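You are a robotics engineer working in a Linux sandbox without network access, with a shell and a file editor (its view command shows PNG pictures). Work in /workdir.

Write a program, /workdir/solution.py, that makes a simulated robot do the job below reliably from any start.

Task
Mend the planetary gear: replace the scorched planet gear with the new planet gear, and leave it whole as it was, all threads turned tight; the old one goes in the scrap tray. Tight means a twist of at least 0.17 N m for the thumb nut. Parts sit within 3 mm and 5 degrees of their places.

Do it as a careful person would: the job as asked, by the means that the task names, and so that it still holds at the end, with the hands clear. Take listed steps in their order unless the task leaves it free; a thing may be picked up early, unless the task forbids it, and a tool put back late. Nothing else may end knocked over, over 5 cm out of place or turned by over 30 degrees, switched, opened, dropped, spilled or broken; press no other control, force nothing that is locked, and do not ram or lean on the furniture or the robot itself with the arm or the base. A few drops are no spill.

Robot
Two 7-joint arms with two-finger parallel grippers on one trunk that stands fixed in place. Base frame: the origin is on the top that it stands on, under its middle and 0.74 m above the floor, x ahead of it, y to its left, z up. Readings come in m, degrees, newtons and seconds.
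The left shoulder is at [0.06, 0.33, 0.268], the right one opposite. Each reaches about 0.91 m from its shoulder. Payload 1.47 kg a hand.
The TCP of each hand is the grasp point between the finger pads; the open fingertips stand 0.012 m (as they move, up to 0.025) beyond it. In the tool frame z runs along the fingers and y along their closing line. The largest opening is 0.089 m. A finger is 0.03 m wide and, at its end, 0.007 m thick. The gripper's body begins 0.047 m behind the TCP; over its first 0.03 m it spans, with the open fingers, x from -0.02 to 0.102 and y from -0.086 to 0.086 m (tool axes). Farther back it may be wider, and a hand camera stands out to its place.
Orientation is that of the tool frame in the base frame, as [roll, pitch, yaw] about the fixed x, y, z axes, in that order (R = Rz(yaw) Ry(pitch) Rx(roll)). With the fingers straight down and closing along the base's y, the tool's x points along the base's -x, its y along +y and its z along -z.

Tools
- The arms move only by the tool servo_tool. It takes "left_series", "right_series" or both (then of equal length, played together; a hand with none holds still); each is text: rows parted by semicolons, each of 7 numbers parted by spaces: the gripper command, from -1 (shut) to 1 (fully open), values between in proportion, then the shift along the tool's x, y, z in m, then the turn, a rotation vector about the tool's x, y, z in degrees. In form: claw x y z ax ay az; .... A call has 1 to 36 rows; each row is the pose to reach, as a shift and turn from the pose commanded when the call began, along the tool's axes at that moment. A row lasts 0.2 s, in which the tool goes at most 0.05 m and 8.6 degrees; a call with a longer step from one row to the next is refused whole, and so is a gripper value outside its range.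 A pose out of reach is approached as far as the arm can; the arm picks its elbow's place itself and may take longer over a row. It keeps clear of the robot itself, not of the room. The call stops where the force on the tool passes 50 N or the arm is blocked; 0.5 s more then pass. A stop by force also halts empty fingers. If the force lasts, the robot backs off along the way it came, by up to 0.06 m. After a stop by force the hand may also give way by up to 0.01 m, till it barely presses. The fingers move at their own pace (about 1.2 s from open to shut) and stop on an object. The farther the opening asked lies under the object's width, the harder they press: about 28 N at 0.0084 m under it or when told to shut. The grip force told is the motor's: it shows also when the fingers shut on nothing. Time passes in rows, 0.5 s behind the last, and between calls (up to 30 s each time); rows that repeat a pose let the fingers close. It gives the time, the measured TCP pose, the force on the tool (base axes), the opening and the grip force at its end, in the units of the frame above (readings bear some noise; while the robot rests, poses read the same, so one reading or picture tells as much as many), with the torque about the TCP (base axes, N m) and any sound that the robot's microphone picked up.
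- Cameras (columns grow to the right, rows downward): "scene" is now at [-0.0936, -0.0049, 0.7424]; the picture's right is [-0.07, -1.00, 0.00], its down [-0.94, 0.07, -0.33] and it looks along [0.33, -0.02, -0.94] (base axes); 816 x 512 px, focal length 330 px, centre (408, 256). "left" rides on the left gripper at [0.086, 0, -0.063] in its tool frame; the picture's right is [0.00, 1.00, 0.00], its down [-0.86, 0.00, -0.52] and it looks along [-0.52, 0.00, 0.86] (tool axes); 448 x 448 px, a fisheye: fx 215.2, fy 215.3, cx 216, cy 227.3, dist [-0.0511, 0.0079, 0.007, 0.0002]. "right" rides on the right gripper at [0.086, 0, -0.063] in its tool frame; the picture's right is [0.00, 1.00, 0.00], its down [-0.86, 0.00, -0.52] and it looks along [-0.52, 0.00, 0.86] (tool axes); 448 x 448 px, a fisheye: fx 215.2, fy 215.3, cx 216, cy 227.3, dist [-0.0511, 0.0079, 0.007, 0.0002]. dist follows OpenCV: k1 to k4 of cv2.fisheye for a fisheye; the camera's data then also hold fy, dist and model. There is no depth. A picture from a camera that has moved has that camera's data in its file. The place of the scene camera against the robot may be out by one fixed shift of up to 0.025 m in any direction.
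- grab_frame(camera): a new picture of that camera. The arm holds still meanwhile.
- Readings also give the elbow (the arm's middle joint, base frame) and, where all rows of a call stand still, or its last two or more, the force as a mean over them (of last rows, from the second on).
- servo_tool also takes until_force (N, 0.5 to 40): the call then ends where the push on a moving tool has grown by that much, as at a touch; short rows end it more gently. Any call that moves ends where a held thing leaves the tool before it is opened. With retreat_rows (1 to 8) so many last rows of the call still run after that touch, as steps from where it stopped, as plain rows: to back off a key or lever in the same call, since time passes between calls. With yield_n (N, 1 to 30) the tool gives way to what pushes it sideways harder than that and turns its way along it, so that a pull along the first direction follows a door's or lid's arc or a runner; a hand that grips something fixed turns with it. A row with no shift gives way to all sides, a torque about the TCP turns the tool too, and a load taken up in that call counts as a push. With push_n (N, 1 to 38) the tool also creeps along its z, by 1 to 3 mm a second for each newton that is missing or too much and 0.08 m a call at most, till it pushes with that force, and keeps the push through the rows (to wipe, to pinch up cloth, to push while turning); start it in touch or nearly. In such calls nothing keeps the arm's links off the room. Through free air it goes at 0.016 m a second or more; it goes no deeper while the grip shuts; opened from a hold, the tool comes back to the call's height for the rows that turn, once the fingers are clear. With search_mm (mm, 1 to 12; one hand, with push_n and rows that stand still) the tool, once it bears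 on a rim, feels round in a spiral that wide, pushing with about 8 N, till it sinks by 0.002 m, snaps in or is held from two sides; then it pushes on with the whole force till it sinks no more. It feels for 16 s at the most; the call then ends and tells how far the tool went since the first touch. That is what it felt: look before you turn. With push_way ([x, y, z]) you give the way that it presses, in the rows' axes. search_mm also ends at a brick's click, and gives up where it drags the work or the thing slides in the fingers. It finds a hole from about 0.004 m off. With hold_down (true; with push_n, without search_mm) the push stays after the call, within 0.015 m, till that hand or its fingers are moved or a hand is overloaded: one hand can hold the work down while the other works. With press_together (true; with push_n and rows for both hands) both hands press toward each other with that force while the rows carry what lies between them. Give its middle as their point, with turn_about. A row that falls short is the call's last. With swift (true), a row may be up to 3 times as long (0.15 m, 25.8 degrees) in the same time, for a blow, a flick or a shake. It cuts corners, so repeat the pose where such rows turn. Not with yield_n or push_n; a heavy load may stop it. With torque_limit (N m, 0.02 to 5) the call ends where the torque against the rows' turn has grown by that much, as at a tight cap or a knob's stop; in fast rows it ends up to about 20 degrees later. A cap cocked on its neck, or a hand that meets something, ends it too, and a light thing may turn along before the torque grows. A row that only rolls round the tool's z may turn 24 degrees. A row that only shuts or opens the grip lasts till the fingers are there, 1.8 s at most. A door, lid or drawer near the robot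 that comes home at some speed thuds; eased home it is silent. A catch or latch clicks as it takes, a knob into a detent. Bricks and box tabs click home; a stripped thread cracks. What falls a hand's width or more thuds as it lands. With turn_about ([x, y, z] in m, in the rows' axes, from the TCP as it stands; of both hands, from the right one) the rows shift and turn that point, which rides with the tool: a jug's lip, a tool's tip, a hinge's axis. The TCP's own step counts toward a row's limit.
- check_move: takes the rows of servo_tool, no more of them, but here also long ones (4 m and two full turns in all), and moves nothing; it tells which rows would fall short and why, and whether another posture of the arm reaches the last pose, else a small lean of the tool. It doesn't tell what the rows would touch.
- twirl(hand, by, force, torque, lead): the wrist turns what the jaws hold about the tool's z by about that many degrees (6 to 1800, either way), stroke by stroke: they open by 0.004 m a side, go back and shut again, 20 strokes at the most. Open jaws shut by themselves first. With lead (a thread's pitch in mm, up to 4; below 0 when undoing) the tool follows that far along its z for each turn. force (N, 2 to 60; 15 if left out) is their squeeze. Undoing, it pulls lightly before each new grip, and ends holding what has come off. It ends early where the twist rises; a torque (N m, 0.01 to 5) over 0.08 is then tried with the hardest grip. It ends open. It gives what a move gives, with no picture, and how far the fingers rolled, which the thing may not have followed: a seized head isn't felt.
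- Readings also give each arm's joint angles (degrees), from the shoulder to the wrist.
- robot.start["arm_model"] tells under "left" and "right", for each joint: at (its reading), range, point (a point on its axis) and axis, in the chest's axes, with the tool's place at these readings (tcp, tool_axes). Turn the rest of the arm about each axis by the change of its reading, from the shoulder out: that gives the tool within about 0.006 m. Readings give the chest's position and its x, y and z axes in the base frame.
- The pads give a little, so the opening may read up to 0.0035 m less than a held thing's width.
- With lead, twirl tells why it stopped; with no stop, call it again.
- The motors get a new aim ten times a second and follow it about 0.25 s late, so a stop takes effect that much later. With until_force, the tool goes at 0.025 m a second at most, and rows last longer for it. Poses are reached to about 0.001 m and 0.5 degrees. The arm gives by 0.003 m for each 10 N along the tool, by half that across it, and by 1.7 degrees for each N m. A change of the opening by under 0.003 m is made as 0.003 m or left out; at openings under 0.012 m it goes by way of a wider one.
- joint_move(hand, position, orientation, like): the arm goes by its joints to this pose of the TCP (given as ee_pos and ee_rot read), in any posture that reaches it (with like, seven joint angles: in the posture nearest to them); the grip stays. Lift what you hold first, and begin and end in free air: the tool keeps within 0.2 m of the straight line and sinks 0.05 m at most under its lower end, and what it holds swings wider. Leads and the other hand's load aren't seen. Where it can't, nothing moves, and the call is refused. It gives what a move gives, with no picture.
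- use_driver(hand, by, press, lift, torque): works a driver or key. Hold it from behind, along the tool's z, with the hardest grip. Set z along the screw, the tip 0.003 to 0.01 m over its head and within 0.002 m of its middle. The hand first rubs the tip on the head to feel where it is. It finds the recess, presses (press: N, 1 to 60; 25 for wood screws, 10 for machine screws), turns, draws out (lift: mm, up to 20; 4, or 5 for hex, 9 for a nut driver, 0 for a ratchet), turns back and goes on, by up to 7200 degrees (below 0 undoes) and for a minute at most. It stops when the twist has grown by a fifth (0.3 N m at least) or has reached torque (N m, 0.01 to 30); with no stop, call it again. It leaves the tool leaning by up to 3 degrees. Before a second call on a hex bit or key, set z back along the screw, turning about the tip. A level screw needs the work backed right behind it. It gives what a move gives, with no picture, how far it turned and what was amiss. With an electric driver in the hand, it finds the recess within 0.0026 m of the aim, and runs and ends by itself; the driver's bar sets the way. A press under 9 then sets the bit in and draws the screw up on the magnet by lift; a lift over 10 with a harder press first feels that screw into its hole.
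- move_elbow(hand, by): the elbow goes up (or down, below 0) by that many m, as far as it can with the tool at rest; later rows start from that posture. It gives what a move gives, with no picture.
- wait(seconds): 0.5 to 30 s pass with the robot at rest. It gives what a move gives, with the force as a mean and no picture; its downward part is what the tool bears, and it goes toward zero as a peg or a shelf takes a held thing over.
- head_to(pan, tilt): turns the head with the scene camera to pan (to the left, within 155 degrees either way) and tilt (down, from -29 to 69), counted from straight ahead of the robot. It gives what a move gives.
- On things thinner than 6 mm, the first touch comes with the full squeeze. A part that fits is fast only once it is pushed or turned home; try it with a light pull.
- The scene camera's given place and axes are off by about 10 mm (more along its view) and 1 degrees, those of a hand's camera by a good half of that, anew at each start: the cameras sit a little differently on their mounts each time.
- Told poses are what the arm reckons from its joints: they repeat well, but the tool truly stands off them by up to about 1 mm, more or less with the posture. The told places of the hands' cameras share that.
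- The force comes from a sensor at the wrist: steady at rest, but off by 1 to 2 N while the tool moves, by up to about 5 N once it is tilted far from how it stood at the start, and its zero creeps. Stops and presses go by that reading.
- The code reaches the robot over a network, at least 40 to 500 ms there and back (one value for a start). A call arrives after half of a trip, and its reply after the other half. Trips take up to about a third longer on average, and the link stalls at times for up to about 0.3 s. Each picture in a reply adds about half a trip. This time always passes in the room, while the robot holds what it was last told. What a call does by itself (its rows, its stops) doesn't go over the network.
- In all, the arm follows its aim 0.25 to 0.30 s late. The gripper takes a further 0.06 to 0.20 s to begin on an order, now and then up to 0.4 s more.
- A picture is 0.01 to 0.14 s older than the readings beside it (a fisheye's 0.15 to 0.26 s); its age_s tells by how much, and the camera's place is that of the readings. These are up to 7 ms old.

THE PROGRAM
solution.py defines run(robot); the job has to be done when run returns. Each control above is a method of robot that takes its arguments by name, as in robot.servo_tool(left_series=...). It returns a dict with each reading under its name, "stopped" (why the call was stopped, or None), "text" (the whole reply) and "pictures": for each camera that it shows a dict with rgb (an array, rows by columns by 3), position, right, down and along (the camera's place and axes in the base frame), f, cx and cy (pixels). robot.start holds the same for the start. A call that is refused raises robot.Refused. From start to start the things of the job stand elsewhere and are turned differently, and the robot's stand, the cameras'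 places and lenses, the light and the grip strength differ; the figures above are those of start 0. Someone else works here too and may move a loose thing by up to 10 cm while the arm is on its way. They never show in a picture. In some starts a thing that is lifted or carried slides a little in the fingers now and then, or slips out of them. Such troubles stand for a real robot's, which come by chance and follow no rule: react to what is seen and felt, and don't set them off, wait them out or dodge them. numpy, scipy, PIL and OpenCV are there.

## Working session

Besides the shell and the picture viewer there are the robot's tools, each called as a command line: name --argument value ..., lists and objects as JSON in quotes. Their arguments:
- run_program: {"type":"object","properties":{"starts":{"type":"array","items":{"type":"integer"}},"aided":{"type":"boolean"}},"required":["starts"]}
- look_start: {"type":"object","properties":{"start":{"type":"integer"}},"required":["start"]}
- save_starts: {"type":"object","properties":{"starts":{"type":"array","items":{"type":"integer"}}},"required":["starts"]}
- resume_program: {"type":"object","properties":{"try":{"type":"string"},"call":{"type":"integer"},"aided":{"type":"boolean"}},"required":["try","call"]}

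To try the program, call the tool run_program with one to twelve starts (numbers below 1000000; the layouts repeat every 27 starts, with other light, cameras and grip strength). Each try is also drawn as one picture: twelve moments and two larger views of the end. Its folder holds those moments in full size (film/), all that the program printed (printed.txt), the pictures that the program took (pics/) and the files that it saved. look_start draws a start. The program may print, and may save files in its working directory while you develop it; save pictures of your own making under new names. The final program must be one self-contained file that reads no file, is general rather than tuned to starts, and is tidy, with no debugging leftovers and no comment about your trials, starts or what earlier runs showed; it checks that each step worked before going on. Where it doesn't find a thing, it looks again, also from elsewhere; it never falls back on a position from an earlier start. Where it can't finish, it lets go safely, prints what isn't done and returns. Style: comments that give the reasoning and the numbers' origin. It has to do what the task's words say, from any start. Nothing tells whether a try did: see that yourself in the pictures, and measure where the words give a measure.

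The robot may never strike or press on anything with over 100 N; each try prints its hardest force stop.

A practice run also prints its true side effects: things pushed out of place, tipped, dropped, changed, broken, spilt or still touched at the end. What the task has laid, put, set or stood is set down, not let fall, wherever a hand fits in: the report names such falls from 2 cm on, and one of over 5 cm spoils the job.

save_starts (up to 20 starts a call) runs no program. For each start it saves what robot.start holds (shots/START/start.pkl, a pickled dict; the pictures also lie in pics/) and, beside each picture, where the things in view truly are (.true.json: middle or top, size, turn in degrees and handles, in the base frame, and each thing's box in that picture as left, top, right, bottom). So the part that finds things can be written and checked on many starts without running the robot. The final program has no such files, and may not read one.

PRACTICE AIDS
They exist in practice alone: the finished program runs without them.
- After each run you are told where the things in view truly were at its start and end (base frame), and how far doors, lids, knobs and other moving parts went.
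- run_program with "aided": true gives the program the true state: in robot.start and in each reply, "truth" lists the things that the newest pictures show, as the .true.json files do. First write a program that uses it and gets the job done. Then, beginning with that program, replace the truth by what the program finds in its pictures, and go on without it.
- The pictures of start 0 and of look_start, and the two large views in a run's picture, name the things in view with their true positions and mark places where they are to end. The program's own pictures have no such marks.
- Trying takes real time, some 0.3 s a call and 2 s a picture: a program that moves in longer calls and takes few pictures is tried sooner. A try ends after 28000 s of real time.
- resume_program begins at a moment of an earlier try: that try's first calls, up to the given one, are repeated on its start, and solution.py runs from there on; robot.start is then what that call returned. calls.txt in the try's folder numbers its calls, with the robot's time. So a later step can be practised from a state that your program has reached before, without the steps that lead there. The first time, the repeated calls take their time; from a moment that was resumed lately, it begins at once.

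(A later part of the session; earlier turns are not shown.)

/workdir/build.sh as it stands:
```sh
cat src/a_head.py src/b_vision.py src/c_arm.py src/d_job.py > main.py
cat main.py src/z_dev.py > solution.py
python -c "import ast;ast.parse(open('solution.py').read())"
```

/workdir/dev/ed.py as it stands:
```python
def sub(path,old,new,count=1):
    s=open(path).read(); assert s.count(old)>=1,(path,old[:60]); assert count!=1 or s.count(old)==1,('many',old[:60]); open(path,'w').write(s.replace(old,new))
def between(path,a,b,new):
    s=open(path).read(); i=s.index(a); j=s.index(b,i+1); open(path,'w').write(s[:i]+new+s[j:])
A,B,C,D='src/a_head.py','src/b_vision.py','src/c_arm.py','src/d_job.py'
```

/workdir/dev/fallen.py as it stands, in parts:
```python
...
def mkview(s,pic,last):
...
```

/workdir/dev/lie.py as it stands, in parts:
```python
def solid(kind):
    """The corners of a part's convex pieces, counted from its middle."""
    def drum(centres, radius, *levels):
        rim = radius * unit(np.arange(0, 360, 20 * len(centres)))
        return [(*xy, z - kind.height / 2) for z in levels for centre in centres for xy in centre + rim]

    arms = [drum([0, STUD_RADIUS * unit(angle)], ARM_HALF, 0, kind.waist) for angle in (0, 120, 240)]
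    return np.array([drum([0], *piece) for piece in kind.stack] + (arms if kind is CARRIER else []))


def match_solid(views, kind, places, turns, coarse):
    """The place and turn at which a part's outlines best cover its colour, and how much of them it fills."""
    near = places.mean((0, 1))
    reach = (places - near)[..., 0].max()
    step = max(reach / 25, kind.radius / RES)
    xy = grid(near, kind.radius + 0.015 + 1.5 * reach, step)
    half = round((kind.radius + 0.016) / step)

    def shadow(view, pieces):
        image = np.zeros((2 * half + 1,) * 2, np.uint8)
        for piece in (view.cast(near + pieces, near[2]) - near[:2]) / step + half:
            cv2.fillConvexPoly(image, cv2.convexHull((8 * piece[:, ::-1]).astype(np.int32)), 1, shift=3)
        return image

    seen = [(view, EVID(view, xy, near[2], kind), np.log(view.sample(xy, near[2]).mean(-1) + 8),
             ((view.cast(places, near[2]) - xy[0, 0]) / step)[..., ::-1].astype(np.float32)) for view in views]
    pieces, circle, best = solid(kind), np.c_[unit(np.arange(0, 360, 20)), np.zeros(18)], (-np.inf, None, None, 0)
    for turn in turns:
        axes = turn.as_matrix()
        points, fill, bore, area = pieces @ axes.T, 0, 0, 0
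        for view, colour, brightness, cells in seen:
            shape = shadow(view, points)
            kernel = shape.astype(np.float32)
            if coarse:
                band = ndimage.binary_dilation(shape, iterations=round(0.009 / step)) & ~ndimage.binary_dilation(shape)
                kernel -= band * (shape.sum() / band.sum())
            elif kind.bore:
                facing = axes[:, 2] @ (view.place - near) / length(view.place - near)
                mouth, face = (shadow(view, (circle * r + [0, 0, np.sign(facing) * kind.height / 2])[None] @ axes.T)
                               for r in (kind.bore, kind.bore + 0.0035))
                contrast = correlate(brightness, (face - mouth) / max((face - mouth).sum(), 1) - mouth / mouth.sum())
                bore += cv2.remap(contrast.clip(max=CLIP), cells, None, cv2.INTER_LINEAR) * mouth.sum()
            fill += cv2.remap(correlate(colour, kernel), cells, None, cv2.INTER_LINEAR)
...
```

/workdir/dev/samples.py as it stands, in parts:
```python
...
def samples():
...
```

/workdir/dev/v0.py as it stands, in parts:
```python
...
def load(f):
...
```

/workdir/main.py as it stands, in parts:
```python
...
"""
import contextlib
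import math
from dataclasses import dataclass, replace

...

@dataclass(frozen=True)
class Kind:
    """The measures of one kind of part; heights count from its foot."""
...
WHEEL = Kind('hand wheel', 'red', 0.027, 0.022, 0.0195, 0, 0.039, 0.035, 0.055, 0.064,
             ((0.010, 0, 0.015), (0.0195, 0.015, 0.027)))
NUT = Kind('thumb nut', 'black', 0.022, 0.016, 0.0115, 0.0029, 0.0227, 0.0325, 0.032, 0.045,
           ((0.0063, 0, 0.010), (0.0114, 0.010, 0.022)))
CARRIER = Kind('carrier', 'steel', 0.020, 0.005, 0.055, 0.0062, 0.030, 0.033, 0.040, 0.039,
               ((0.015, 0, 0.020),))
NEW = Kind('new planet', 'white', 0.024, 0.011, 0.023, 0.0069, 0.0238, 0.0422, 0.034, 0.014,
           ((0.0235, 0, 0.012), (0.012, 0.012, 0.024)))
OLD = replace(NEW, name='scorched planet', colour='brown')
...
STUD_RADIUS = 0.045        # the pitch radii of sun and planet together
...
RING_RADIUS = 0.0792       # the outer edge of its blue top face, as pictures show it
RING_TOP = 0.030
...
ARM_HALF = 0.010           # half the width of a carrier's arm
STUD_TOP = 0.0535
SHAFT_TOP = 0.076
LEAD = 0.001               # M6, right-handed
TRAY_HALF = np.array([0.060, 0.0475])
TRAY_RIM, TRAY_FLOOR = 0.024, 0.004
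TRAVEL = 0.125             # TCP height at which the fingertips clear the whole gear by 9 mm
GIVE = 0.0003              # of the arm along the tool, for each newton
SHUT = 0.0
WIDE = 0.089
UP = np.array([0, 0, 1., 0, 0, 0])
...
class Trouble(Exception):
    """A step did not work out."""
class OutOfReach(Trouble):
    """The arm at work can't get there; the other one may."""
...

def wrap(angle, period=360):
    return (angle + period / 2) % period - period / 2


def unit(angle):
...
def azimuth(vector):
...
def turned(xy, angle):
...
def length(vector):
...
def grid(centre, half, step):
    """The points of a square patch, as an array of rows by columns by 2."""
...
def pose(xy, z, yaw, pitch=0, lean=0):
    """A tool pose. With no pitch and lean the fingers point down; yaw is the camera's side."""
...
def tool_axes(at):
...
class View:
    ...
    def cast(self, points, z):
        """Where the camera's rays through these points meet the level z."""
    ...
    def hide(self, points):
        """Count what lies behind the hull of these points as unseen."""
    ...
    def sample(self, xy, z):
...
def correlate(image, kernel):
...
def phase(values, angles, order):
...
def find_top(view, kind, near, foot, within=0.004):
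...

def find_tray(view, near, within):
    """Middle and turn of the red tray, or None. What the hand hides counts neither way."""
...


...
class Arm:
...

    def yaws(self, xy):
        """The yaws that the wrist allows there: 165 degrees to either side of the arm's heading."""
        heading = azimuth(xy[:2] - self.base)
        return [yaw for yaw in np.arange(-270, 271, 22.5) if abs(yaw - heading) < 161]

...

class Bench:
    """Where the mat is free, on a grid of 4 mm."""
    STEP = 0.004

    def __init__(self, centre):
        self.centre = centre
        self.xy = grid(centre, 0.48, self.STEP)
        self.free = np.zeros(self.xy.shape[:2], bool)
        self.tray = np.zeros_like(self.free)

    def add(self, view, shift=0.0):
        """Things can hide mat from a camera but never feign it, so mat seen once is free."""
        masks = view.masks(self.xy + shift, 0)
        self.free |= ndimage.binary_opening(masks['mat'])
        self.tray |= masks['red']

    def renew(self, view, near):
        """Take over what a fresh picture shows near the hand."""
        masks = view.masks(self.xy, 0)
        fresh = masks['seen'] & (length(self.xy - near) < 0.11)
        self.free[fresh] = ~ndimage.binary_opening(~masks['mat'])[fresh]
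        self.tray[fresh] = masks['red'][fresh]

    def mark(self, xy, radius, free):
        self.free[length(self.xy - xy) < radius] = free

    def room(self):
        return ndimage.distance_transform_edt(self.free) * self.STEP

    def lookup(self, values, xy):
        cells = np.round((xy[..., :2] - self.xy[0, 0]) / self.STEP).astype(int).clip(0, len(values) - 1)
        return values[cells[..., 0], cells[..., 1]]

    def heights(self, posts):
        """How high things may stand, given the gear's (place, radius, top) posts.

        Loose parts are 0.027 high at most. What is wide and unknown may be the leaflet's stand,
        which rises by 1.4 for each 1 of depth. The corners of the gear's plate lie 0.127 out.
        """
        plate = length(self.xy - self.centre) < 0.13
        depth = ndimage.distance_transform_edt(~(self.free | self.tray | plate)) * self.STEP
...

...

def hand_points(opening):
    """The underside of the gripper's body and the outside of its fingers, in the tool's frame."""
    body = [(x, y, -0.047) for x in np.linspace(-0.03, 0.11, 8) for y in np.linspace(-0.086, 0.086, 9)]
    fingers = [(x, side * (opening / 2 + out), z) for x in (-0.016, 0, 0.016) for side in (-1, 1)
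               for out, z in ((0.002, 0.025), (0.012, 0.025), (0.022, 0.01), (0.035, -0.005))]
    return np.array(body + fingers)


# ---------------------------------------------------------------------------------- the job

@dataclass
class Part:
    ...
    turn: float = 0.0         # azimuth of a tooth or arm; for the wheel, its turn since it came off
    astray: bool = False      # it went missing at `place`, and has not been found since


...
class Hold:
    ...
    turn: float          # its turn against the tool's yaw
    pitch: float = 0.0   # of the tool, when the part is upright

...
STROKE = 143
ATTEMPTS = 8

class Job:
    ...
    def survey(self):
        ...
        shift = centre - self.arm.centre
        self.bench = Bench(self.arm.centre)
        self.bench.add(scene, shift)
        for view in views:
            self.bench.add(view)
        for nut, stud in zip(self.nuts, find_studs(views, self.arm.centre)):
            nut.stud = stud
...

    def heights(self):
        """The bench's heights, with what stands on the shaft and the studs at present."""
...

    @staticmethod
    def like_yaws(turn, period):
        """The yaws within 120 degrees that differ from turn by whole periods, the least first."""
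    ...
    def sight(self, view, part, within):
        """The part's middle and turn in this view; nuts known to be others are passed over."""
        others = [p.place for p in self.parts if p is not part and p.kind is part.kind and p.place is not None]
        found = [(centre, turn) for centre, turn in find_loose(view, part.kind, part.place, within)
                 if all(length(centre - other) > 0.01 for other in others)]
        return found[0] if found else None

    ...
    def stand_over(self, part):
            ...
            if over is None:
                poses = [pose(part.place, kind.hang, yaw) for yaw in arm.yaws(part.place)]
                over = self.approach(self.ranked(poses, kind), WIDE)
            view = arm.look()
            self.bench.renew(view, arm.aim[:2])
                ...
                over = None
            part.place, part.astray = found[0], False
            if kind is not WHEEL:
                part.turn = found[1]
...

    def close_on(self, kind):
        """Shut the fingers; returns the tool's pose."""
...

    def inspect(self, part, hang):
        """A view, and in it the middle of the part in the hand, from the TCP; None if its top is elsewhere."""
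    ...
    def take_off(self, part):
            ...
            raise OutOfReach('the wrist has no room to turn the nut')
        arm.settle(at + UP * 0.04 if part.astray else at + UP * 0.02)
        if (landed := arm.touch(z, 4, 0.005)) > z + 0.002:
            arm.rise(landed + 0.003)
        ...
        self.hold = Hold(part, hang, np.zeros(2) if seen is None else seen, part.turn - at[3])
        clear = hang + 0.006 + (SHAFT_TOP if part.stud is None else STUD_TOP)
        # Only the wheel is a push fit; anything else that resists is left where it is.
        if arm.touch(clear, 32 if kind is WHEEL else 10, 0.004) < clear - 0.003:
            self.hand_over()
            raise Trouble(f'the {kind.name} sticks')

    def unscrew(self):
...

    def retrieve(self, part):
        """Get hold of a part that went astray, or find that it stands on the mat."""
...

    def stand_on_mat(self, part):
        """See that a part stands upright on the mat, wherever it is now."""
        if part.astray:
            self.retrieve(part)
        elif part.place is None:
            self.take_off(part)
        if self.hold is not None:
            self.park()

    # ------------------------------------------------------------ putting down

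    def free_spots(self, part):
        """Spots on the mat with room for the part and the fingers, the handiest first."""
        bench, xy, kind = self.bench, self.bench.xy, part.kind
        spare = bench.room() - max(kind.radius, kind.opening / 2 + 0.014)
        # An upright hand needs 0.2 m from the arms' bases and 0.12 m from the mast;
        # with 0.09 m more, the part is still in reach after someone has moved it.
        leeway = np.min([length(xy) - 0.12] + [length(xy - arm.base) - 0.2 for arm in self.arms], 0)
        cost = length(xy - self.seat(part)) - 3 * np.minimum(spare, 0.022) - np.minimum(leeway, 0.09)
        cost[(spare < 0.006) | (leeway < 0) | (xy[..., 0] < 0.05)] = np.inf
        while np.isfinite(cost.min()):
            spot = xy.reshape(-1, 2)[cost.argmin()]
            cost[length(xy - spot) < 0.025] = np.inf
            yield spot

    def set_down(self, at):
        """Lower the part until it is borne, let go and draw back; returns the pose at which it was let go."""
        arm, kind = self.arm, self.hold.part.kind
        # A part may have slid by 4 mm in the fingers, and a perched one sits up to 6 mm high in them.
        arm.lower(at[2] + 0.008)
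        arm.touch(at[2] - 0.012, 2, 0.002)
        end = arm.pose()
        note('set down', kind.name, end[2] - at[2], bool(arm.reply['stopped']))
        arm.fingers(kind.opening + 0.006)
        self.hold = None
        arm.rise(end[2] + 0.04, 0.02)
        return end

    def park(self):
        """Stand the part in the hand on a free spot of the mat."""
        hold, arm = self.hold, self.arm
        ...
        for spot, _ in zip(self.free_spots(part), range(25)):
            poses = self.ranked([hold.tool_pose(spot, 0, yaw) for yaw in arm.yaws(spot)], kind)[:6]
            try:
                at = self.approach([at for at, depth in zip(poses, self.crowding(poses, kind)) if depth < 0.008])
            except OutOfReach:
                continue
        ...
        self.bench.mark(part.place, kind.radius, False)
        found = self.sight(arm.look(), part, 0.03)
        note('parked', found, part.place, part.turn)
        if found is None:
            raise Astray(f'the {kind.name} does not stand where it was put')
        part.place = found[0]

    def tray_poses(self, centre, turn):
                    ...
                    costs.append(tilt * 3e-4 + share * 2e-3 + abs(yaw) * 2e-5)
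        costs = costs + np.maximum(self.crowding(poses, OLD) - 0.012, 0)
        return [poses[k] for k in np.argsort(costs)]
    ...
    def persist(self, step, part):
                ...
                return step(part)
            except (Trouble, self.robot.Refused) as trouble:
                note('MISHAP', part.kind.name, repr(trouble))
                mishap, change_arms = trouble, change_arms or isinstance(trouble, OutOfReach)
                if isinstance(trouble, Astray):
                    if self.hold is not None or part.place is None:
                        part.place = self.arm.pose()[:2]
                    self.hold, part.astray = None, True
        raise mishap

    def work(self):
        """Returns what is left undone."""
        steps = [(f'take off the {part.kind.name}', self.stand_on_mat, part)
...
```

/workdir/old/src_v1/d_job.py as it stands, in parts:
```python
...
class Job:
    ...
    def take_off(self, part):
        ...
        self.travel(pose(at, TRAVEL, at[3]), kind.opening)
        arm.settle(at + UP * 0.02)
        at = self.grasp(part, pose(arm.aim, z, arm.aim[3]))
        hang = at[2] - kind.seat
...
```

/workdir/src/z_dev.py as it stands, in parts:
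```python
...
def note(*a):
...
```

```bash
cd /workdir && python - <<'E'
import sys; sys.path.insert(0,'dev')
from ed import *
sub(A,"import contextlib\n","import contextlib\nimport itertools\n")
sub(A,"from dataclasses import dataclass, replace","from dataclasses import dataclass, field, replace")
sub(A,"STUD_TOP = 0.0535\n","PLATE_HALF, PLATE_TOP = 0.09, 0.013\nSTUD_TOP = 0.0535\n")
sub(A,"@dataclass(frozen=True)\nclass Kind","@dataclass(frozen=True, eq=False)\nclass Kind")
sub(B,'''def find_tray(''','''def drum(centres, radius, *levels):
    """Corners of the prism round the circles about these centres."""
    rim = radius * unit(np.arange(0, 360, 20 * len(centres)))
    return np.array([(*xy, z) for z in levels for centre in centres for xy in centre + rim])


def solid(kind):
    """The corners of a part's convex pieces, counted from its middle."""
    pieces = [drum([0], *piece) for piece in kind.stack]
    if kind is CARRIER:
        pieces += [drum([0, STUD_RADIUS * unit(angle)], ARM_HALF, 0, kind.waist) for angle in (0, 120, 240)]
    return np.array(pieces) - [0, 0, kind.height / 2]


def attitudes(kind, step):
    """The ways a part may lie. On the mat a nut rests on its foot, foot and head, side or head."""
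    tilts = (0, 64, 90, 180) if kind is NUT else range(0, 91 if kind is CARRIER else 181, step)
    return [Rotation.from_euler('ZYZ', [way, tilt, spin - way], degrees=True).as_matrix() for tilt in tilts
            for way in np.linspace(0, 360, 1 + int(360 / step * math.sin(math.radians(tilt))), endpoint=False)
            for spin in (range(0, 120, 15) if kind is CARRIER else [0])]


def match_solid(views, kind, near, reach, trials, barred):
    """The middle and attitude at which a part's outlines cover its colour best, and how well, up to 1.

    A wide search wants other colours round the outline, or a big patch of the colour would win.
    A narrow one wants the bore's dark mouth as well, as outlines say little about the tilt.
    """
    spacing, step = max(reach / 20, min(reach / 4, 0.002)), max(reach / 25, kind.radius / 20)
    rise = 0 if kind is NUT else min(reach, 0.038)
    spots = grid(near, reach, spacing)
    places = np.concatenate([np.dstack([spots, np.full(spots.shape[:2], z)])
                             for z in near[2] + np.arange(-rise, rise + spacing / 2, spacing)])
    xy, half = grid(near, kind.radius + 0.015 + 1.5 * reach, step), round((kind.radius + 0.016) / step)

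    def shadow(view, pieces):
        image = np.zeros((2 * half + 1,) * 2, np.uint8)
        for piece in (view.cast(near + pieces, near[2]) - near[:2]) / step + half:
            cv2.fillConvexPoly(image, cv2.convexHull((8 * piece[:, ::-1]).astype(np.int32)), 1, shift=3)
        return image

    sights = []
    for view in views:
        masks = view.masks(xy, near[2])
        # Low down, a nut's wall mirrors the mat and is only told by being dark.
        colour = masks[kind.colour] | masks['shade'] & (kind is NUT)
        cells = ((view.cast(places, near[2]) - xy[0, 0]) / step)[..., ::-1].astype(np.float32)
        sights.append((view, (2. * colour - 1) * masks['seen'], np.log(view.sample(xy, near[2]).mean(-1) + 8), cells))
    pieces, off_limits, best = solid(kind), barred(places), (-np.inf, near, trials[0], -1)
    for axes in trials:
        points, fill, bore, area = pieces @ axes.T, 0, 0, 0
        for view, colour, brightness, cells in sights:
            shape = shadow(view, points)
            kernel, area = shape.astype(np.float32), area + shape.sum()
            if reach > 0.02:
                band = ndimage.binary_dilation(shape, iterations=round(0.009 / step)) & ~ndimage.binary_dilation(shape)
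                kernel -= band * (shape.sum() / band.sum())
            elif kind.bore:
                level = np.sign(axes[:, 2] @ (view.place - near)) * kind.height / 2
                mouth, face = (shadow(view, [drum([0], radius, level) @ axes.T])
                               for radius in (kind.bore, kind.bore + 0.0035))
                contrast = correlate(brightness, (face - mouth) / max((face - mouth).sum(), 1) - mouth / mouth.sum())
                bore += 6 * mouth.sum() * cv2.remap(contrast.clip(max=0.7), cells, None, cv2.INTER_LINEAR)
            fill += cv2.remap(correlate(colour, kernel), cells, None, cv2.INTER_LINEAR)
        score = np.where(off_limits | (places[..., 2] + points[..., 2].min() < -0.002), -np.inf, fill + bore)
        if score.max() > best[0]:
            best = score.max(), places.reshape(-1, 3)[score.argmax()], axes, fill.flat[score.argmax()] / area
    return best[1:]


def find_lying(views, kind, near, barred):
    """Middle and axes of a part that lies anyhow within 0.08 m, to 3 mm and 10 degrees, or None."""
    middle = np.r_[near, kind.height / 2 if kind is NUT else 0.048]
    middle, axes, contrast = match_solid(views, kind, middle, 0.08, attitudes(kind, 30), barred)
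    middle, axes, fill = match_solid(views, kind, middle, 0.012, attitudes(kind, 20), barred)
    for step in (10, 5):
        trials = [Rotation.from_rotvec(step * np.array(by), degrees=True).as_matrix() @ axes
                  for by in itertools.product((-1, 0, 1), repeat=3)]
        middle, axes, fill = match_solid(views, kind, middle, 0.004, trials, barred)
    note('lying', kind.name, middle, axes[:, 2], contrast, fill)
    return (middle, axes) if contrast > 0.7 and fill > 0.3 else None


def find_tray(''')
E
sh build.sh
cat > dev/lie_test.py <<'E'
import sys,time,itertools; sys.path.insert(0,'/workdir/dev')
from fallen import mkview,save,pickle
import main as M
from main import *
LAST=[]
M.note=lambda *a: LAST.append(a)
KINDS={k.name:k for k in (WHEEL,NUT,CARRIER,NEW,OLD)}
TN={'hand wheel':WHEEL,'thumb nut':NUT,'planet carrier':CARRIER,'scorched planet gear':OLD,'planet gear':NEW}
if __name__=='__main__':
    S=pickle.load(open('/workdir/dev/samples.pkl','rb')); name=sys.argv[1]; ims=[]
    rng=np.random.default_rng(0)
    for s in [s for s in S if s['name']==name and len(s['pics'])>3]:
        kind=KINDS[name]; c0=s['t'][:3]
        if kind is NUT and c0[2]>0.013: continue
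        views=[mkview(s,*p) for p in s['pics'][1:4]]; t0=time.time()
        for t in s['truth']:
            k=TN.get(t['name']); c=np.array(t.get('centre',[0,0,0]))
            if k and k is not CARRIER and length(c-c0)>0.003 and (k is kind or {k,kind}<={NEW,CARRIER}):
                for v in views:
                    for piece in solid(k): v.hide(piece*1.1+c)
            if t['name']=='scrap tray' and kind is WHEEL:
                for v in views: v.hide(drum([c[:2]],0.078,0,0.024))
        if kind is NUT:
            for v in views: v.hide(np.array([(*(s['centre']+0.092*np.array([a,b])),z) for a in(-1,1) for b in(-1,1) for z in(0,0.014)]))
        near=c0[:2]+rng.uniform(-.03,.03,2); no=lambda p:np.zeros(p.shape[:2],bool)
        find_lying(views,kind,near,no); _,_,c,ax,con,fill=LAST[-1]; t1=time.time()-t0
        # the same with the part itself barred, to see what a false find scores
        find_lying(views,kind,near,lambda p:length(p[...,:2]-c0[:2])<2*kind.radius+0.01); f=LAST[-1]
        print('r%3d z%2d tilt%3d | err'%(length(s['t'][:2]-s['centre'])*1e3,s['t'][2]*1e3,s['t'][3]),np.round((c-c0)*1e3),'tilt %3d con %.2f fill %.2f %.1fs | false %.2f %.2f'%(np.degrees(np.arccos(np.clip(ax[2],-1,1))),con,fill,t1,f[4],f[5]))
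E
sed -i 's/^STACK={.*/STACK={}/; /^       NEW:((0.0228/d' dev/fallen.py
(python dev/lie_test.py 'thumb nut'; python dev/lie_test.py 'scorched planet') > /tmp/a & (python dev/lie_test.py 'new planet'; python dev/lie_test.py carrier; python dev/lie_test.py 'hand wheel' | head -9) > /tmp/b; wait; cat /tmp/a /tmp/b
```

```text
r128 z11 tilt180 | err [0. 1. 0.] tilt 175 con 1.42 fill 0.99 1.4s | false 0.90 1.00
r154 z11 tilt 90 | err [-1.  1.  0.] tilt  92 con 1.43 fill 0.92 1.3s | false 0.90 0.02
r403 z11 tilt 90 | err [-1.  1.  0.] tilt  90 con 1.52 fill 0.90 1.1s | false 0.18 -0.56
r191 z10 tilt 64 | err [0. 2. 1.] tilt  63 con 1.67 fill 0.88 1.1s | false 0.74 0.35
r115 z10 tilt 64 | err [-0.  1.  1.] tilt  60 con 1.29 fill 0.85 1.0s | false 0.90 0.04
r222 z11 tilt 90 | err [-0.  1.  0.] tilt  90 con 1.49 fill 0.91 1.0s | false 0.90 1.00
r168 z11 tilt 90 | err [1. 0. 0.] tilt  78 con 1.58 fill 0.87 1.0s | false 0.84 -0.28
r282 z11 tilt 90 | err [2. 1. 0.] tilt  78 con 1.69 fill 0.94 1.1s | false 0.79 0.40
r163 z11 tilt180 | err [-1. -1.  0.] tilt 175 con 1.33 fill 0.94 1.1s | false 1.06 0.35
r145 z11 tilt180 | err [-0.  0.  0.] tilt 180 con 1.60 fill 0.96 1.0s | false 0.45 0.01
r109 z11 tilt 90 | err [-1. -1.  0.] tilt  92 con 1.07 fill 0.93 1.0s | false 0.95 0.87
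r152 z11 tilt180 | err [0. 1. 0.] tilt 180 con 1.40 fill 0.94 1.0s | false 0.47 -0.00
r166 z11 tilt180 | err [1. 0. 0.] tilt 180 con 1.33 fill 0.92 1.1s | false 0.93 0.53
r209 z11 tilt 90 | err [-2.  6.  0.] tilt   0 con 0.91 fill 0.88 1.0s | false 0.80 0.98
r151 z11 tilt 90 | err [-1.  0.  0.] tilt  90 con 1.58 fill 0.90 1.0s | false 0.45 -0.00
r200 z10 tilt 64 | err [0. 0. 1.] tilt  63 con 1.50 fill 0.87 1.0s | false 0.16 -0.56
r184 z11 tilt180 | err [-34. -48.   0.] tilt  93 con 1.07 fill 0.63 1.0s | false 1.07 0.63
r148 z11 tilt180 | err [1. 1. 0.] tilt 180 con 1.31 fill 0.88 1.0s | false 0.70 0.59
r 44 z26 tilt  0 | err [-2. -6.  2.] tilt  42 con 0.98 fill 0.52 1.3s | false 0.37 -0.03
r 66 z42 tilt  0 | err [ 0. -0. -0.] tilt   4 con 1.38 fill 0.71 1.3s | false 0.25 -0.17
r 46 z26 tilt  0 | err [ 3.  6. -1.] tilt  35 con 0.87 fill 0.44 1.2s | false 0.34 -0.06
r 73 z42 tilt  0 | err [ 0.  1. -1.] tilt   4 con 1.24 fill 0.65 1.3s | false 0.25 -0.54
r 44 z26 tilt  0 | err [-1.  9. -2.] tilt  71 con 0.55 fill 0.37 1.4s | false 0.31 -0.02
r101 z25 tilt 41 | err [-1. -1.  1.] tilt  39 con 0.94 fill 0.65 1.3s | false 0.21 -0.52
r 44 z37 tilt  6 | err [-1.  0.  1.] tilt   5 con 1.20 fill 0.68 1.3s | false 0.20 -0.47
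r 45 z26 tilt  0 | err [-3. -4.  2.] tilt  40 con 0.94 fill 0.60 1.3s | false 0.28 -0.16
r 97 z34 tilt 27 | err [-0. -1. -1.] tilt  24 con 1.02 fill 0.61 1.5s | false 0.27 -0.28
r 48 z42 tilt132 | err [1. 0. 2.] tilt 135 con 1.25 fill 0.58 1.2s | false 0.69 0.00
r 59 z54 tilt 92 | err [0. 1. 2.] tilt  92 con 1.14 fill 0.85 1.2s | false 0.71 0.00
r 46 z26 tilt  0 | err [ 1.  2. -0.] tilt   0 con 1.05 fill 0.43 1.3s | false 0.64 -0.00
r139 z12 tilt  0 | err [-1.  2.  2.] tilt   4 con 0.81 fill 0.62 1.6s | false 0.63 -0.02
r 47 z55 tilt 36 | err [-0. -1.  3.] tilt  35 con 1.31 fill 0.50 1.3s | false 0.73 -0.00
r 42 z44 tilt 11 | err [-1. -2.  2.] tilt  10 con 1.20 fill 0.57 1.3s | false 0.68 -0.00
r 92 z44 tilt  6 | err [-1.  0.  2.] tilt  10 con 1.21 fill 0.62 1.4s | false 0.60 0.01
r 47 z61 tilt  5 | err [ 1. -0.  3.] tilt   7 con 1.46 fill 0.55 1.3s | false 0.50 0.17
r 69 z45 tilt104 | err [-0.  0.  1.] tilt 102 con 1.25 fill 0.61 1.2s | false 0.58 0.24
r 48 z51 tilt  4 | err [-0. -1.  1.] tilt   9 con 1.38 fill 0.51 1.3s | false 0.55 0.05
r 93 z35 tilt 31 | err [-0.  2. -1.] tilt 149 con 0.95 fill 0.48 1.3s | false 0.58 0.22
r 45 z36 tilt  5 | err [ 0. -0.  2.] tilt   7 con 1.29 fill 0.60 1.3s | false 0.78 -0.00
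r 69 z42 tilt  0 | err [-0.  0.  2.] tilt   9 con 0.95 fill 0.42 1.3s | false 0.49 0.01
r 46 z55 tilt 33 | err [-1. -0.  1.] tilt  26 con 1.42 fill 0.50 1.3s | false 0.75 0.00
r 28 z39 tilt116 | err [-84.   6. -24.] tilt  10 con 0.76 fill 0.42 3.3s | false 0.23 -0.38
r 36 z53 tilt 51 | err [-11.   2.   4.] tilt  53 con 1.02 fill 0.42 3.4s | false 0.28 -0.03
r 33 z59 tilt 50 | err [-12.   3.   3.] tilt  53 con 0.74 fill 0.38 4.7s | false 0.30 -0.19
r 32 z63 tilt 48 | err [-6. -1. -5.] tilt  47 con 0.86 fill 0.62 3.7s | false 0.23 -0.46
r 12 z64 tilt  0 | err [-11.   0.   2.] tilt   5 con 0.98 fill 0.56 3.5s | false 0.24 -0.56
r 11 z54 tilt  6 | err [ 7. 10.  4.] tilt   7 con 1.42 fill 0.71 3.5s | false 0.29 -0.46
r 11 z48 tilt  0 | err [ 3. 10.  2.] tilt   4 con 1.30 fill 0.72 3.4s | false 0.26 -0.51
r  7 z86 tilt 38 | err [ 8. -7. -8.] tilt  39 con 0.81 fill 0.62 3.5s | false 0.24 -0.72
r 27 z64 tilt 51 | err [ -6.   0. -10.] tilt  55 con 1.20 fill 0.58 3.5s | false 0.27 0.37
r  0 z79 tilt  0 | err [0. 1. 1.] tilt   0 con 1.37 fill 0.98 1.1s | false 0.34 -0.16
r178 z14 tilt180 | err [0. 1. 2.] tilt 174 con 1.12 fill 0.94 1.1s | false 0.40 0.00
r 49 z34 tilt107 | err [-4. -0. -6.] tilt  19 con 1.31 fill 0.78 0.8s | false 0.24 -0.18
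r154 z20 tilt 90 | err [ 0.  1. -0.] tilt  89 con 0.94 fill 0.88 1.1s | false 0.24 -0.11
r 45 z30 tilt 65 | err [1. 0. 0.] tilt  57 con 1.14 fill 0.89 1.1s | false 0.30 0.00
r  5 z85 tilt 24 | err [-0.  0. -1.] tilt  15 con 1.27 fill 0.97 1.1s | false 0.43 -0.14
r 39 z31 tilt 77 | err [-2. -1.  1.] tilt  64 con 1.24 fill 0.87 0.9s | false 0.29 0.00
r  2 z85 tilt 16 | err [-2. -0. -1.] tilt   6 con 1.26 fill 0.96 0.8s | false 0.36 -0.15
r197 z17 tilt 58 | err [-0. -1. -1.] tilt  56 con 0.99 fill 0.96 0.7s | false 0.30 -0.38
```

```bash
cd /workdir && python - <<'E'
import sys; sys.path.insert(0,'dev')
from ed import *
sub(B,"    return (middle, axes) if contrast > 0.7 and fill > 0.3 else None","    # Many a shadow is nearly as black as a nut.\n    return (middle, axes) if contrast > (1.1 if kind is NUT else 0.7) and fill > 0.3 else None")
between(C,"class Bench:","def hand_points(",'''class Bench:
    """Where the mat is free, on a grid of 4 mm."""
    STEP = 0.004

    def __init__(self, centre, views):
        self.centre = centre
        self.xy = grid(centre, 0.48, self.STEP)
        self.free = np.zeros(self.xy.shape[:2], bool)
        self.tray = np.zeros_like(self.free)
        for view in views:
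            self.add(view)
        # Of the gear's square plate only the corners cover the mat this far out.
        angles = np.arange(360.)
        corner = phase(1. - self.lookup(self.free, centre + 1.2 * PLATE_HALF * unit(angles)), angles, 4)[0]
        self.corners = centre + math.sqrt(2) * PLATE_HALF * unit(corner + np.arange(0, 360, 90))
        self.off_plate = abs(turned(self.xy - centre, 45 - corner)).max(-1) - PLATE_HALF

    def add(self, view, shift=0.0):
        """Things can hide mat from a camera but never feign it, so mat seen once is free."""
        masks = view.masks(self.xy + shift, 0)
        self.free |= ndimage.binary_opening(masks['mat'])
        self.tray |= masks['red']

    def renew(self, view, near):
        """Take over what a fresh picture shows near the hand."""
        masks = view.masks(self.xy, 0)
        fresh = masks['seen'] & (length(self.xy - near) < 0.11)
        self.free[fresh] = ~ndimage.binary_opening(~masks['mat'])[fresh]
        self.tray[fresh] = masks['red'][fresh]

    def mark(self, xy, radius, free):
        self.free[(length(self.xy - xy) < radius) & (self.off_plate > 0)] = free

    def room(self):
        return ndimage.distance_transform_edt(self.free) * self.STEP

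    def lookup(self, values, xy):
        cells = np.round((xy[..., :2] - self.xy[0, 0]) / self.STEP).astype(int).clip(0, len(values) - 1)
        return values[cells[..., 0], cells[..., 1]]

    def heights(self, posts=()):
        """How high things may stand, given (place, radius, top) posts for those that are known.

        What is wide and unknown may be the leaflet's stand, which rises by 1.4 for each 1 of depth.
        """
        unknown = ~(self.free | self.tray | (self.off_plate < 0.015))
        height = np.where(self.free, 0, (1.4 * self.STEP * ndimage.distance_transform_edt(unknown)).clip(PLATE_TOP))
        height[self.tray & ~self.free] = TRAY_RIM
        for place, radius, top in [(self.centre, RING_RADIUS, RING_TOP), *posts]:
            height[(length(self.xy - place) < radius) & (height < top)] = top
        return height

    def clashes(self, poses, points, heights):
        """For each pose, how deep the tool's points would lie in things at the most."""
        points = np.array([at[:3] + points @ tool_axes(at).T for at in poses])
        there = self.lookup(heights, points)
        return np.where(there > 0, there - points[..., 2], -1).max(1)


''')
s=open(C).read(); s=s[:s.index("def hand_points(")]+'''def hand_points(opening):
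    """The outside of the fingers and of the gripper's body, in the tool's frame."""
    fingers = [(x, side * (opening / 2 + out), z) for x in (-0.015, 0, 0.015) for side in (-1, 1)
               for out, z in ((0.001, FINGERTIP), (0.008, FINGERTIP), (0.022, 0.01), (0.035, -0.005))]
    front = [(x, y, -0.047) for x in np.linspace(-0.03, 0.11, 8) for y in np.linspace(-0.086, 0.086, 9)]
    back = [(x, y, z) for x, z in ((-0.03, -0.08), (-0.05, -0.12)) for y in np.linspace(-0.086, 0.086, 9)]
    return np.array(fingers + front + back)


'''; open(C,'w').write(s)
sub(A,"GIVE = 0.0003 ","FINGERTIP = 0.025          # beyond the TCP, with the fingers half shut\nGIVE = 0.0003 ")

sub(D,'''    astray: bool = False      # it went missing at `place`, and has not been found since
''','''    astray: bool = False      # it is somewhere about `place`, and may lie anyhow
    balks: list = field(default_factory=list)  # yaws at which it could not be had since
''')
sub(D,"    pitch: float = 0.0   # of the tool, when the part is upright","    pitch: float = 0.0   # of the tool, for setting it down")
sub(D,"ATTEMPTS = 8","ATTEMPTS = 12")
sub(D,'''        self.bench = Bench(self.arm.centre)
        self.bench.add(scene, shift)
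        for view in views:
            self.bench.add(view)
''','''        self.bench = Bench(self.arm.centre, views)
        self.bench.add(scene, shift)
''')
between(D,"    def heights(self):","    @staticmethod\n    def like_yaws",'''    def others(self, part):
        """Kind and middle of each other part whose place is known, the two sound planets included."""
        known = [(NEW, np.r_[self.seat(nut), NEW.seat + NEW.height / 2]) for nut in self.nuts[1:]]
        for other in self.parts:
            if other is not part and not other.astray:
                xy, foot = (self.seat(other), other.kind.seat) if other.place is None else (other.place, 0)
                known.append((other.kind, np.r_[xy, foot + other.kind.height / 2]))
        return known

    def heights(self, part):
        """The bench's heights, with the shaft, the studs and all parts but this one."""
        posts = [(self.arm.centre, 0.008, SHAFT_TOP)] + [(self.seat(nut), 0.006, STUD_TOP) for nut in self.nuts]
        posts += [(middle[:2], radius + 0.001, middle[2] - kind.height / 2 + top)
                  for kind, middle in self.others(part) for radius, _, top in kind.stack]
        return self.bench.heights(posts)

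    # ------------------------------------------------------------ getting about

    def floor(self, poses):
        """The TCP's least heights on its way. A load goes as low as it safely can, 6 mm over the
        ring and all that is higher, so that it has not far to fall if it slips."""
        if self.hold is None:
            # A fallen carrier may stand on edge.
            return np.full(len(poses), TRAVEL + 0.035 * self.carrier.astray)
        points = np.r_[hand_points(self.arm.read('finger_gap')), self.hold.points()]
        heights = ndimage.maximum_filter(self.heights(self.hold.part).clip(RING_TOP), 5)
        return np.minimum(poses[:, 2] + self.bench.clashes(poses, points, heights) + 0.006, TRAVEL + 0.02)

    def approach(self, poses, opening=SHUT):
        """Go over the first of these poses that is in reach, and return that pose."""
        for at in poses:
            path = self.arm.route(at, opening, self.floor, 0.04 if self.hold is None else 0.015)
            if path is not None:
                self.arm.follow(path, opening)
                return at
        raise OutOfReach('the arm does not get there')

    def crowding(self, poses, part, opening):
        """For each pose, how far the open hand may reach into things round the part, with 5 mm to spare.

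        What comes within 4 and 12 mm of it sideways counts too, but less.
        """
        heights, points = self.heights(part), hand_points(opening)
        return sum(weight * (self.bench.clashes(poses, points, ndimage.maximum_filter(heights, size)) + 0.005).clip(0)
                   for size, weight in ((1, 0.7), (3, 0.2), (7, 0.1)))

    def ranked(self, poses, part, limit=np.inf):
        """The roomiest poses first, and among equals those with the least yaw."""
        crowding = self.crowding(poses, part, part.kind.opening)
        return [poses[k] for k in np.argsort(crowding + [abs(at[3]) * 1e-5 for at in poses]) if crowding[k] < limit]

''')
sub(D,'''        """The part's middle and turn in this view; nuts known to be others are passed over."""''',
'''        """The part's middle and turn in this view. Other nuts and the plate's bolts are passed over."""''')
sub(D,'''                 if all(length(centre - other) > 0.01 for other in others)]''','''                 if all(length(centre - other) > 0.01 for other in others)
                 and self.bench.lookup(self.bench.off_plate, centre) > 0.004]''')
sub(D,'''                poses = [pose(part.place, kind.hang, yaw) for yaw in arm.yaws(part.place)]
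                over = self.approach(self.ranked(poses, kind), WIDE)
''','''                self.bench.mark(part.place, kind.radius + 0.003, True)
                poses = [pose(part.place, kind.hang, yaw) for yaw in arm.yaws(part.place)]
                over = self.approach(self.ranked(poses, part), WIDE)
''')
sub(D,"            part.place, part.astray = found[0], False\n","            part.place = found[0]\n")
between(D,"    def close_on(","    def inspect(",'''    def close_on(self, kind, width=None, slack=0.003):
        """Shut the fingers; returns the tool's pose."""
        at = self.arm.pose()
        if abs(self.arm.fingers(SHUT) - (width or kind.width)) > slack:
            raise Trouble(f'the fingers did not close on the {kind.name}')
        return at

''')
sub(D,'''        clear = hang + 0.006 + (SHAFT_TOP if part.stud is None else STUD_TOP)
        # Only the wheel is a push fit; anything else that resists is left where it is.
        if arm.touch(clear, 32 if kind is WHEEL else 10, 0.004) < clear - 0.003:
            self.hand_over()
            raise Trouble(f'the {kind.name} sticks')
''','''        self.pull_free(hang + 0.006 + (SHAFT_TOP if part.stud is None else STUD_TOP))

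    def pull_free(self, z):
        """Lift the part. Only the wheel is a push fit; anything else that resists is left where it is."""
        part = self.hold.part
        if self.arm.touch(z, 32 if part.kind is WHEEL else 10, 0.004) < z - 0.003:
            self.hold, part.astray = None, True
            raise Trouble(f'the {part.kind.name} sticks')
''')
sub(D,'''        arm.settle(at + UP * 0.04 if part.astray else at + UP * 0.02)
''','''        arm.settle(at + UP * 0.02)
''')
between(D,"    def retrieve(self, part):","    # ------------------------------------------------------------ putting down",'''    def stand_on_mat(self, part):
        """See that a part stands upright on the mat, wherever it is now."""
        if part.astray:
            self.retrieve(part)
        elif part.place is None:
            self.take_off(part)
        if self.hold is not None:
            self.park()

    # ------------------------------------------------------------ getting back what has gone astray

    def look_round(self, near):
        """Views of a place from three sides; close to the robot's body, from further off."""
        arm, views = self.arm, []
        for yaw in (-80, 0, 80):
            with contextlib.suppress(OutOfReach):
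                self.approach([pose(near + share * (arm.centre + [0.05, 0] - near), 0.135, yaw * swing)
                               for share in (0, 0.25, 0.5) for swing in (1, 0.6)], WIDE)
                views.append(arm.look())
                self.bench.renew(views[-1], near)
        for view in views:
            self.bench.add(view)
        return views

    def lie_in(self, views, part, near):
        """The part's middle and axes as these views show them, or None."""
        kind, bench, seat = part.kind, self.bench, self.seat(part)
        part.place = near
        for view in views:
            if found := self.sight(view, part, 0.1):
                return np.r_[found[0], kind.height / 2], Rotation.from_euler('z', found[1], degrees=True).as_matrix()
        if kind is NUT and sum(find_top(view, NUT, seat, NUT.seat + 0.005) is not None for view in views) > 1:
            return np.r_[seat, NUT.seat + NUT.height / 2], np.eye(3)
        # Things of a like colour say neither yes nor no.
        alike = [solid(other) * 1.1 + middle for other, middle in self.others(part)
                 if other is kind or {other, kind} == {NEW, CARRIER}]
        alike += {NUT: [[drum(bench.corners, 0.002, 0, PLATE_TOP)]],
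                  WHEEL: [[drum([self.tray], length(TRAY_HALF), 0, TRAY_RIM)]]}.get(kind, [])
        for view, piece in itertools.product(views, itertools.chain(*alike)):
            view.hide(piece)
        barred = (bench.heights() > 0.05) | (kind is NUT) & (bench.off_plate < 0.005)
        return find_lying(views, kind, near, lambda places: bench.lookup(barred, places)) if len(views) > 1 else None

    def locate(self, part):
        """Find a part however it lies: first where it was last, then all over the mat."""
        last, tiles = part.place, grid(self.arm.centre, 0.3, 0.15).reshape(-1, 2)
        on_mat = self.bench.lookup(ndimage.uniform_filter(1. * self.bench.free, 37), tiles) > 0.15
        tiles = tiles[on_mat | (length(tiles - self.arm.centre) < 0.01)]
        for near in [last, *sorted(tiles, key=lambda tile: length(tile - last))]:
            lie = self.lie_in(self.look_round(near), part, near)
            if lie and length(lie[0][:2] - near) > 0.04:
                lie = self.lie_in(self.look_round(lie[0][:2]), part, lie[0][:2])
            if lie:
                part.place = lie[0][:2]
                return lie
        part.place = last
        raise Lost(f'the {part.kind.name} is nowhere to be seen')

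    def grips(self, part, middle, axes):
        """Ways to take a part that lies anyhow, the best first, as (pose, hold, width).

        The fingers close level and across the part's axis, so that the hand rights it by changing its
        pitch. Near the bench that may go from -25 to 50 degrees; what is left takes another round.
        """
        kind, axis = part.kind, axes[:, 2]
        pieces = solid(kind)
        body = middle + np.linspace(pieces, np.roll(pieces, 9, 1), 5).reshape(-1, 3) @ axes.T
        ways = []
        for yaw, pitch in itertools.product(self.arm.yaws(middle, 11.25), (-25, -12, 0, 12, 25, 38, 50)):
            skew = abs(axis[:2] @ unit(yaw + 90))
            if skew > 0.2:
                continue
            upright = wrap(pitch + azimuth([axis[2], axis[:2] @ unit(yaw)]))
            end = np.clip(upright, -25, 50)
            tool, end_tool = tool_axes(pose((0, 0), 0, yaw, pitch)), tool_axes(pose((0, 0), 0, 0, end))
            for (radius, bottom, top), x, z in itertools.product(kind.stack, (0, -0.008, 0.008), (0.014, 0.019, 0.023)):
                spine = middle + (np.linspace(bottom, top, 9) - kind.height / 2)[:, None] * axis
                at = pose((0, 0), 0, yaw, pitch)
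                at[:3] = spine[4] - tool @ [x, 0, z]
                spine, corners = (spine - at[:3]) @ tool, (body - at[:3]) @ tool
                # The pads must bear on 5 mm of the piece, and nothing wider may come between them.
                held = (top - bottom) * np.mean((abs(spine[:, 0]) < 0.012)
                                                & (spine[:, 2] < FINGERTIP - 0.004 * abs(np.sin(np.radians(upright)))))
                wider = (abs(corners[:, 1]) > radius + 0.004) & (abs(corners[:, 0]) < 0.016) & (corners[:, 2] < FINGERTIP + 0.001)
                tips = hand_points(2 * radius)
                if radius < 0.011 or held < 0.005 or wider.any() or at[2] + (tips @ tool[2]).min() < 0.002:
                    continue
                hang, tips_hang = -(corners @ end_tool[2]).min(), -(tips @ end_tool[2]).min()
                hold = Hold(part, max(hang, tips_hang), (end_tool @ (tool.T @ (middle - at[:3])))[:2] * [1, 0],
                            part.turn - yaw, end)
                # In m of crowding: 10 degrees of tilt left count as 2 mm, as does a drop of 4 mm at the end.
                cost = (2e-4 * abs(upright - end) + 0.5 * (hold.hang - hang) + 0.4 * max(0.011 - held, 0)
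                        + 3e-5 * (abs(pitch) + abs(end)) + 0.1 * abs(x) + 0.005 * skew + 1e-5 * abs(yaw)
                        + 0.01 * sum(abs(wrap(yaw - balk)) < 20 for balk in part.balks))
                ways.append((cost, at, hold, 2 * radius))
        costs = np.array([way[0] for way in ways])
        for width in {way[3] for way in ways}:
            some = [k for k, way in enumerate(ways) if way[3] == width]
            costs[some] += self.crowding([ways[k][1] for k in some], part, width + 0.011)
        return [ways[k][1:] for k in np.argsort(costs)]

    def retrieve(self, part):
        """Get hold of a part that has gone astray or is hard to get at."""
        arm, kind = self.arm, part.kind
        middle, axes = self.locate(part)
        note('FALLEN', kind.name, middle, axes[:, 2])
        if length(middle[:2] - self.seat(part)) < 0.012 and middle[2] < kind.seat + kind.height / 2 + 0.006:
            if kind is CARRIER:
                part.turn = azimuth(axes[:, 0])
            return self.take_off(part)
        self.bench.mark(middle[:2], kind.radius + 0.004, True)
        tried = set()
        for at, hold, width in self.grips(part, middle, axes):
            if tuple(at[3:]) not in tried:
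                tried.add(tuple(at[3:]))
                with contextlib.suppress(OutOfReach):
                    self.approach([at], width + 0.011)
                    break
        else:
            raise OutOfReach(f'the {kind.name} lies where the hand does not get at it')
        note('grip', at, hold.hang, hold.offset, hold.pitch, width, len(tried))
        part.balks.append(at[3])
        landed = arm.touch(at[2], 3, 0.005)
        if landed > at[2] + 0.006:
            raise Trouble('the hand met something on its way down')
        if arm.reply['stopped']:
            arm.rise(landed + 0.002)
        hold.hang += self.close_on(kind, width, 0.005)[2] - at[2]
        self.hold = hold
        self.pull_free(at[2] + 0.03)
        part.astray, part.balks = False, []

''')
sub(A,'''def wrap(''','''class Lost(Exception):
    """The part is not to be found; trying again is of no use."""


def wrap(''')
sub(C,'''    def yaws(self, xy):''','''    def yaws(self, xy, step=22.5):''')
sub(C,"np.arange(-270, 271, 22.5)","np.arange(-270, 271, step)")
sub(D,'''            poses = self.ranked([hold.tool_pose(spot, 0, yaw) for yaw in arm.yaws(spot)], kind)[:6]
            try:
                at = self.approach([at for at, depth in zip(poses, self.crowding(poses, kind)) if depth < 0.008])
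''','''            try:
                at = self.approach(self.ranked([hold.tool_pose(spot, 0, yaw) for yaw in arm.yaws(spot)], part, 0.004)[:6])
''')
sub(D,"        arm.fingers(kind.opening + 0.006)\n","        arm.fingers(arm.read('finger_gap') + 0.016)\n")
sub(D,'''        found = self.sight(arm.look(), part, 0.03)
''','''        if hold.pitch:
            self.approach([pose(part.place, TRAVEL, yaw) for yaw in sorted(arm.yaws(spot), key=abs)], WIDE)
        found = self.sight(arm.look(), part, 0.03)
''')
sub(D,"costs = costs + np.maximum(self.crowding(poses, OLD) - 0.012, 0)","costs = costs + np.maximum(self.crowding(poses, self.old, OLD.opening) - 0.007, 0)")
sub(D,'''                mishap, change_arms = trouble, change_arms or isinstance(trouble, OutOfReach)
                if isinstance(trouble, Astray):
                    if self.hold is not None or part.place is None:
                        part.place = self.arm.pose()[:2]
                    self.hold, part.astray = None, True
''','''                if isinstance(trouble, Astray):
                    if self.hold is not None or part.place is None:
                        part.place = self.arm.pose()[:2]
                    self.hold, part.astray = None, True
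                elif mishap and self.hold is None and part.place is not None:
                    part.astray = True
                mishap, change_arms = trouble, change_arms or isinstance(trouble, OutOfReach)
''')
sub(D,'''        except (Trouble, self.robot.Refused) as trouble:
            print('Giving up:', trouble)''','''        except (Trouble, Lost, self.robot.Refused) as trouble:
            print('Giving up:', trouble)''')
E
sh build.sh; python -m pyflakes main.py 2>/dev/null | grep -v "'note'"; grep -n "def scrap" -A42 src/d_job.py | head -5
```

```text
529:    def scrap(self, part):
530-        """Lay the old planet in the tray."""
531-        arm = self.arm
532-        if part.astray and self.in_tray():
533-            return
```

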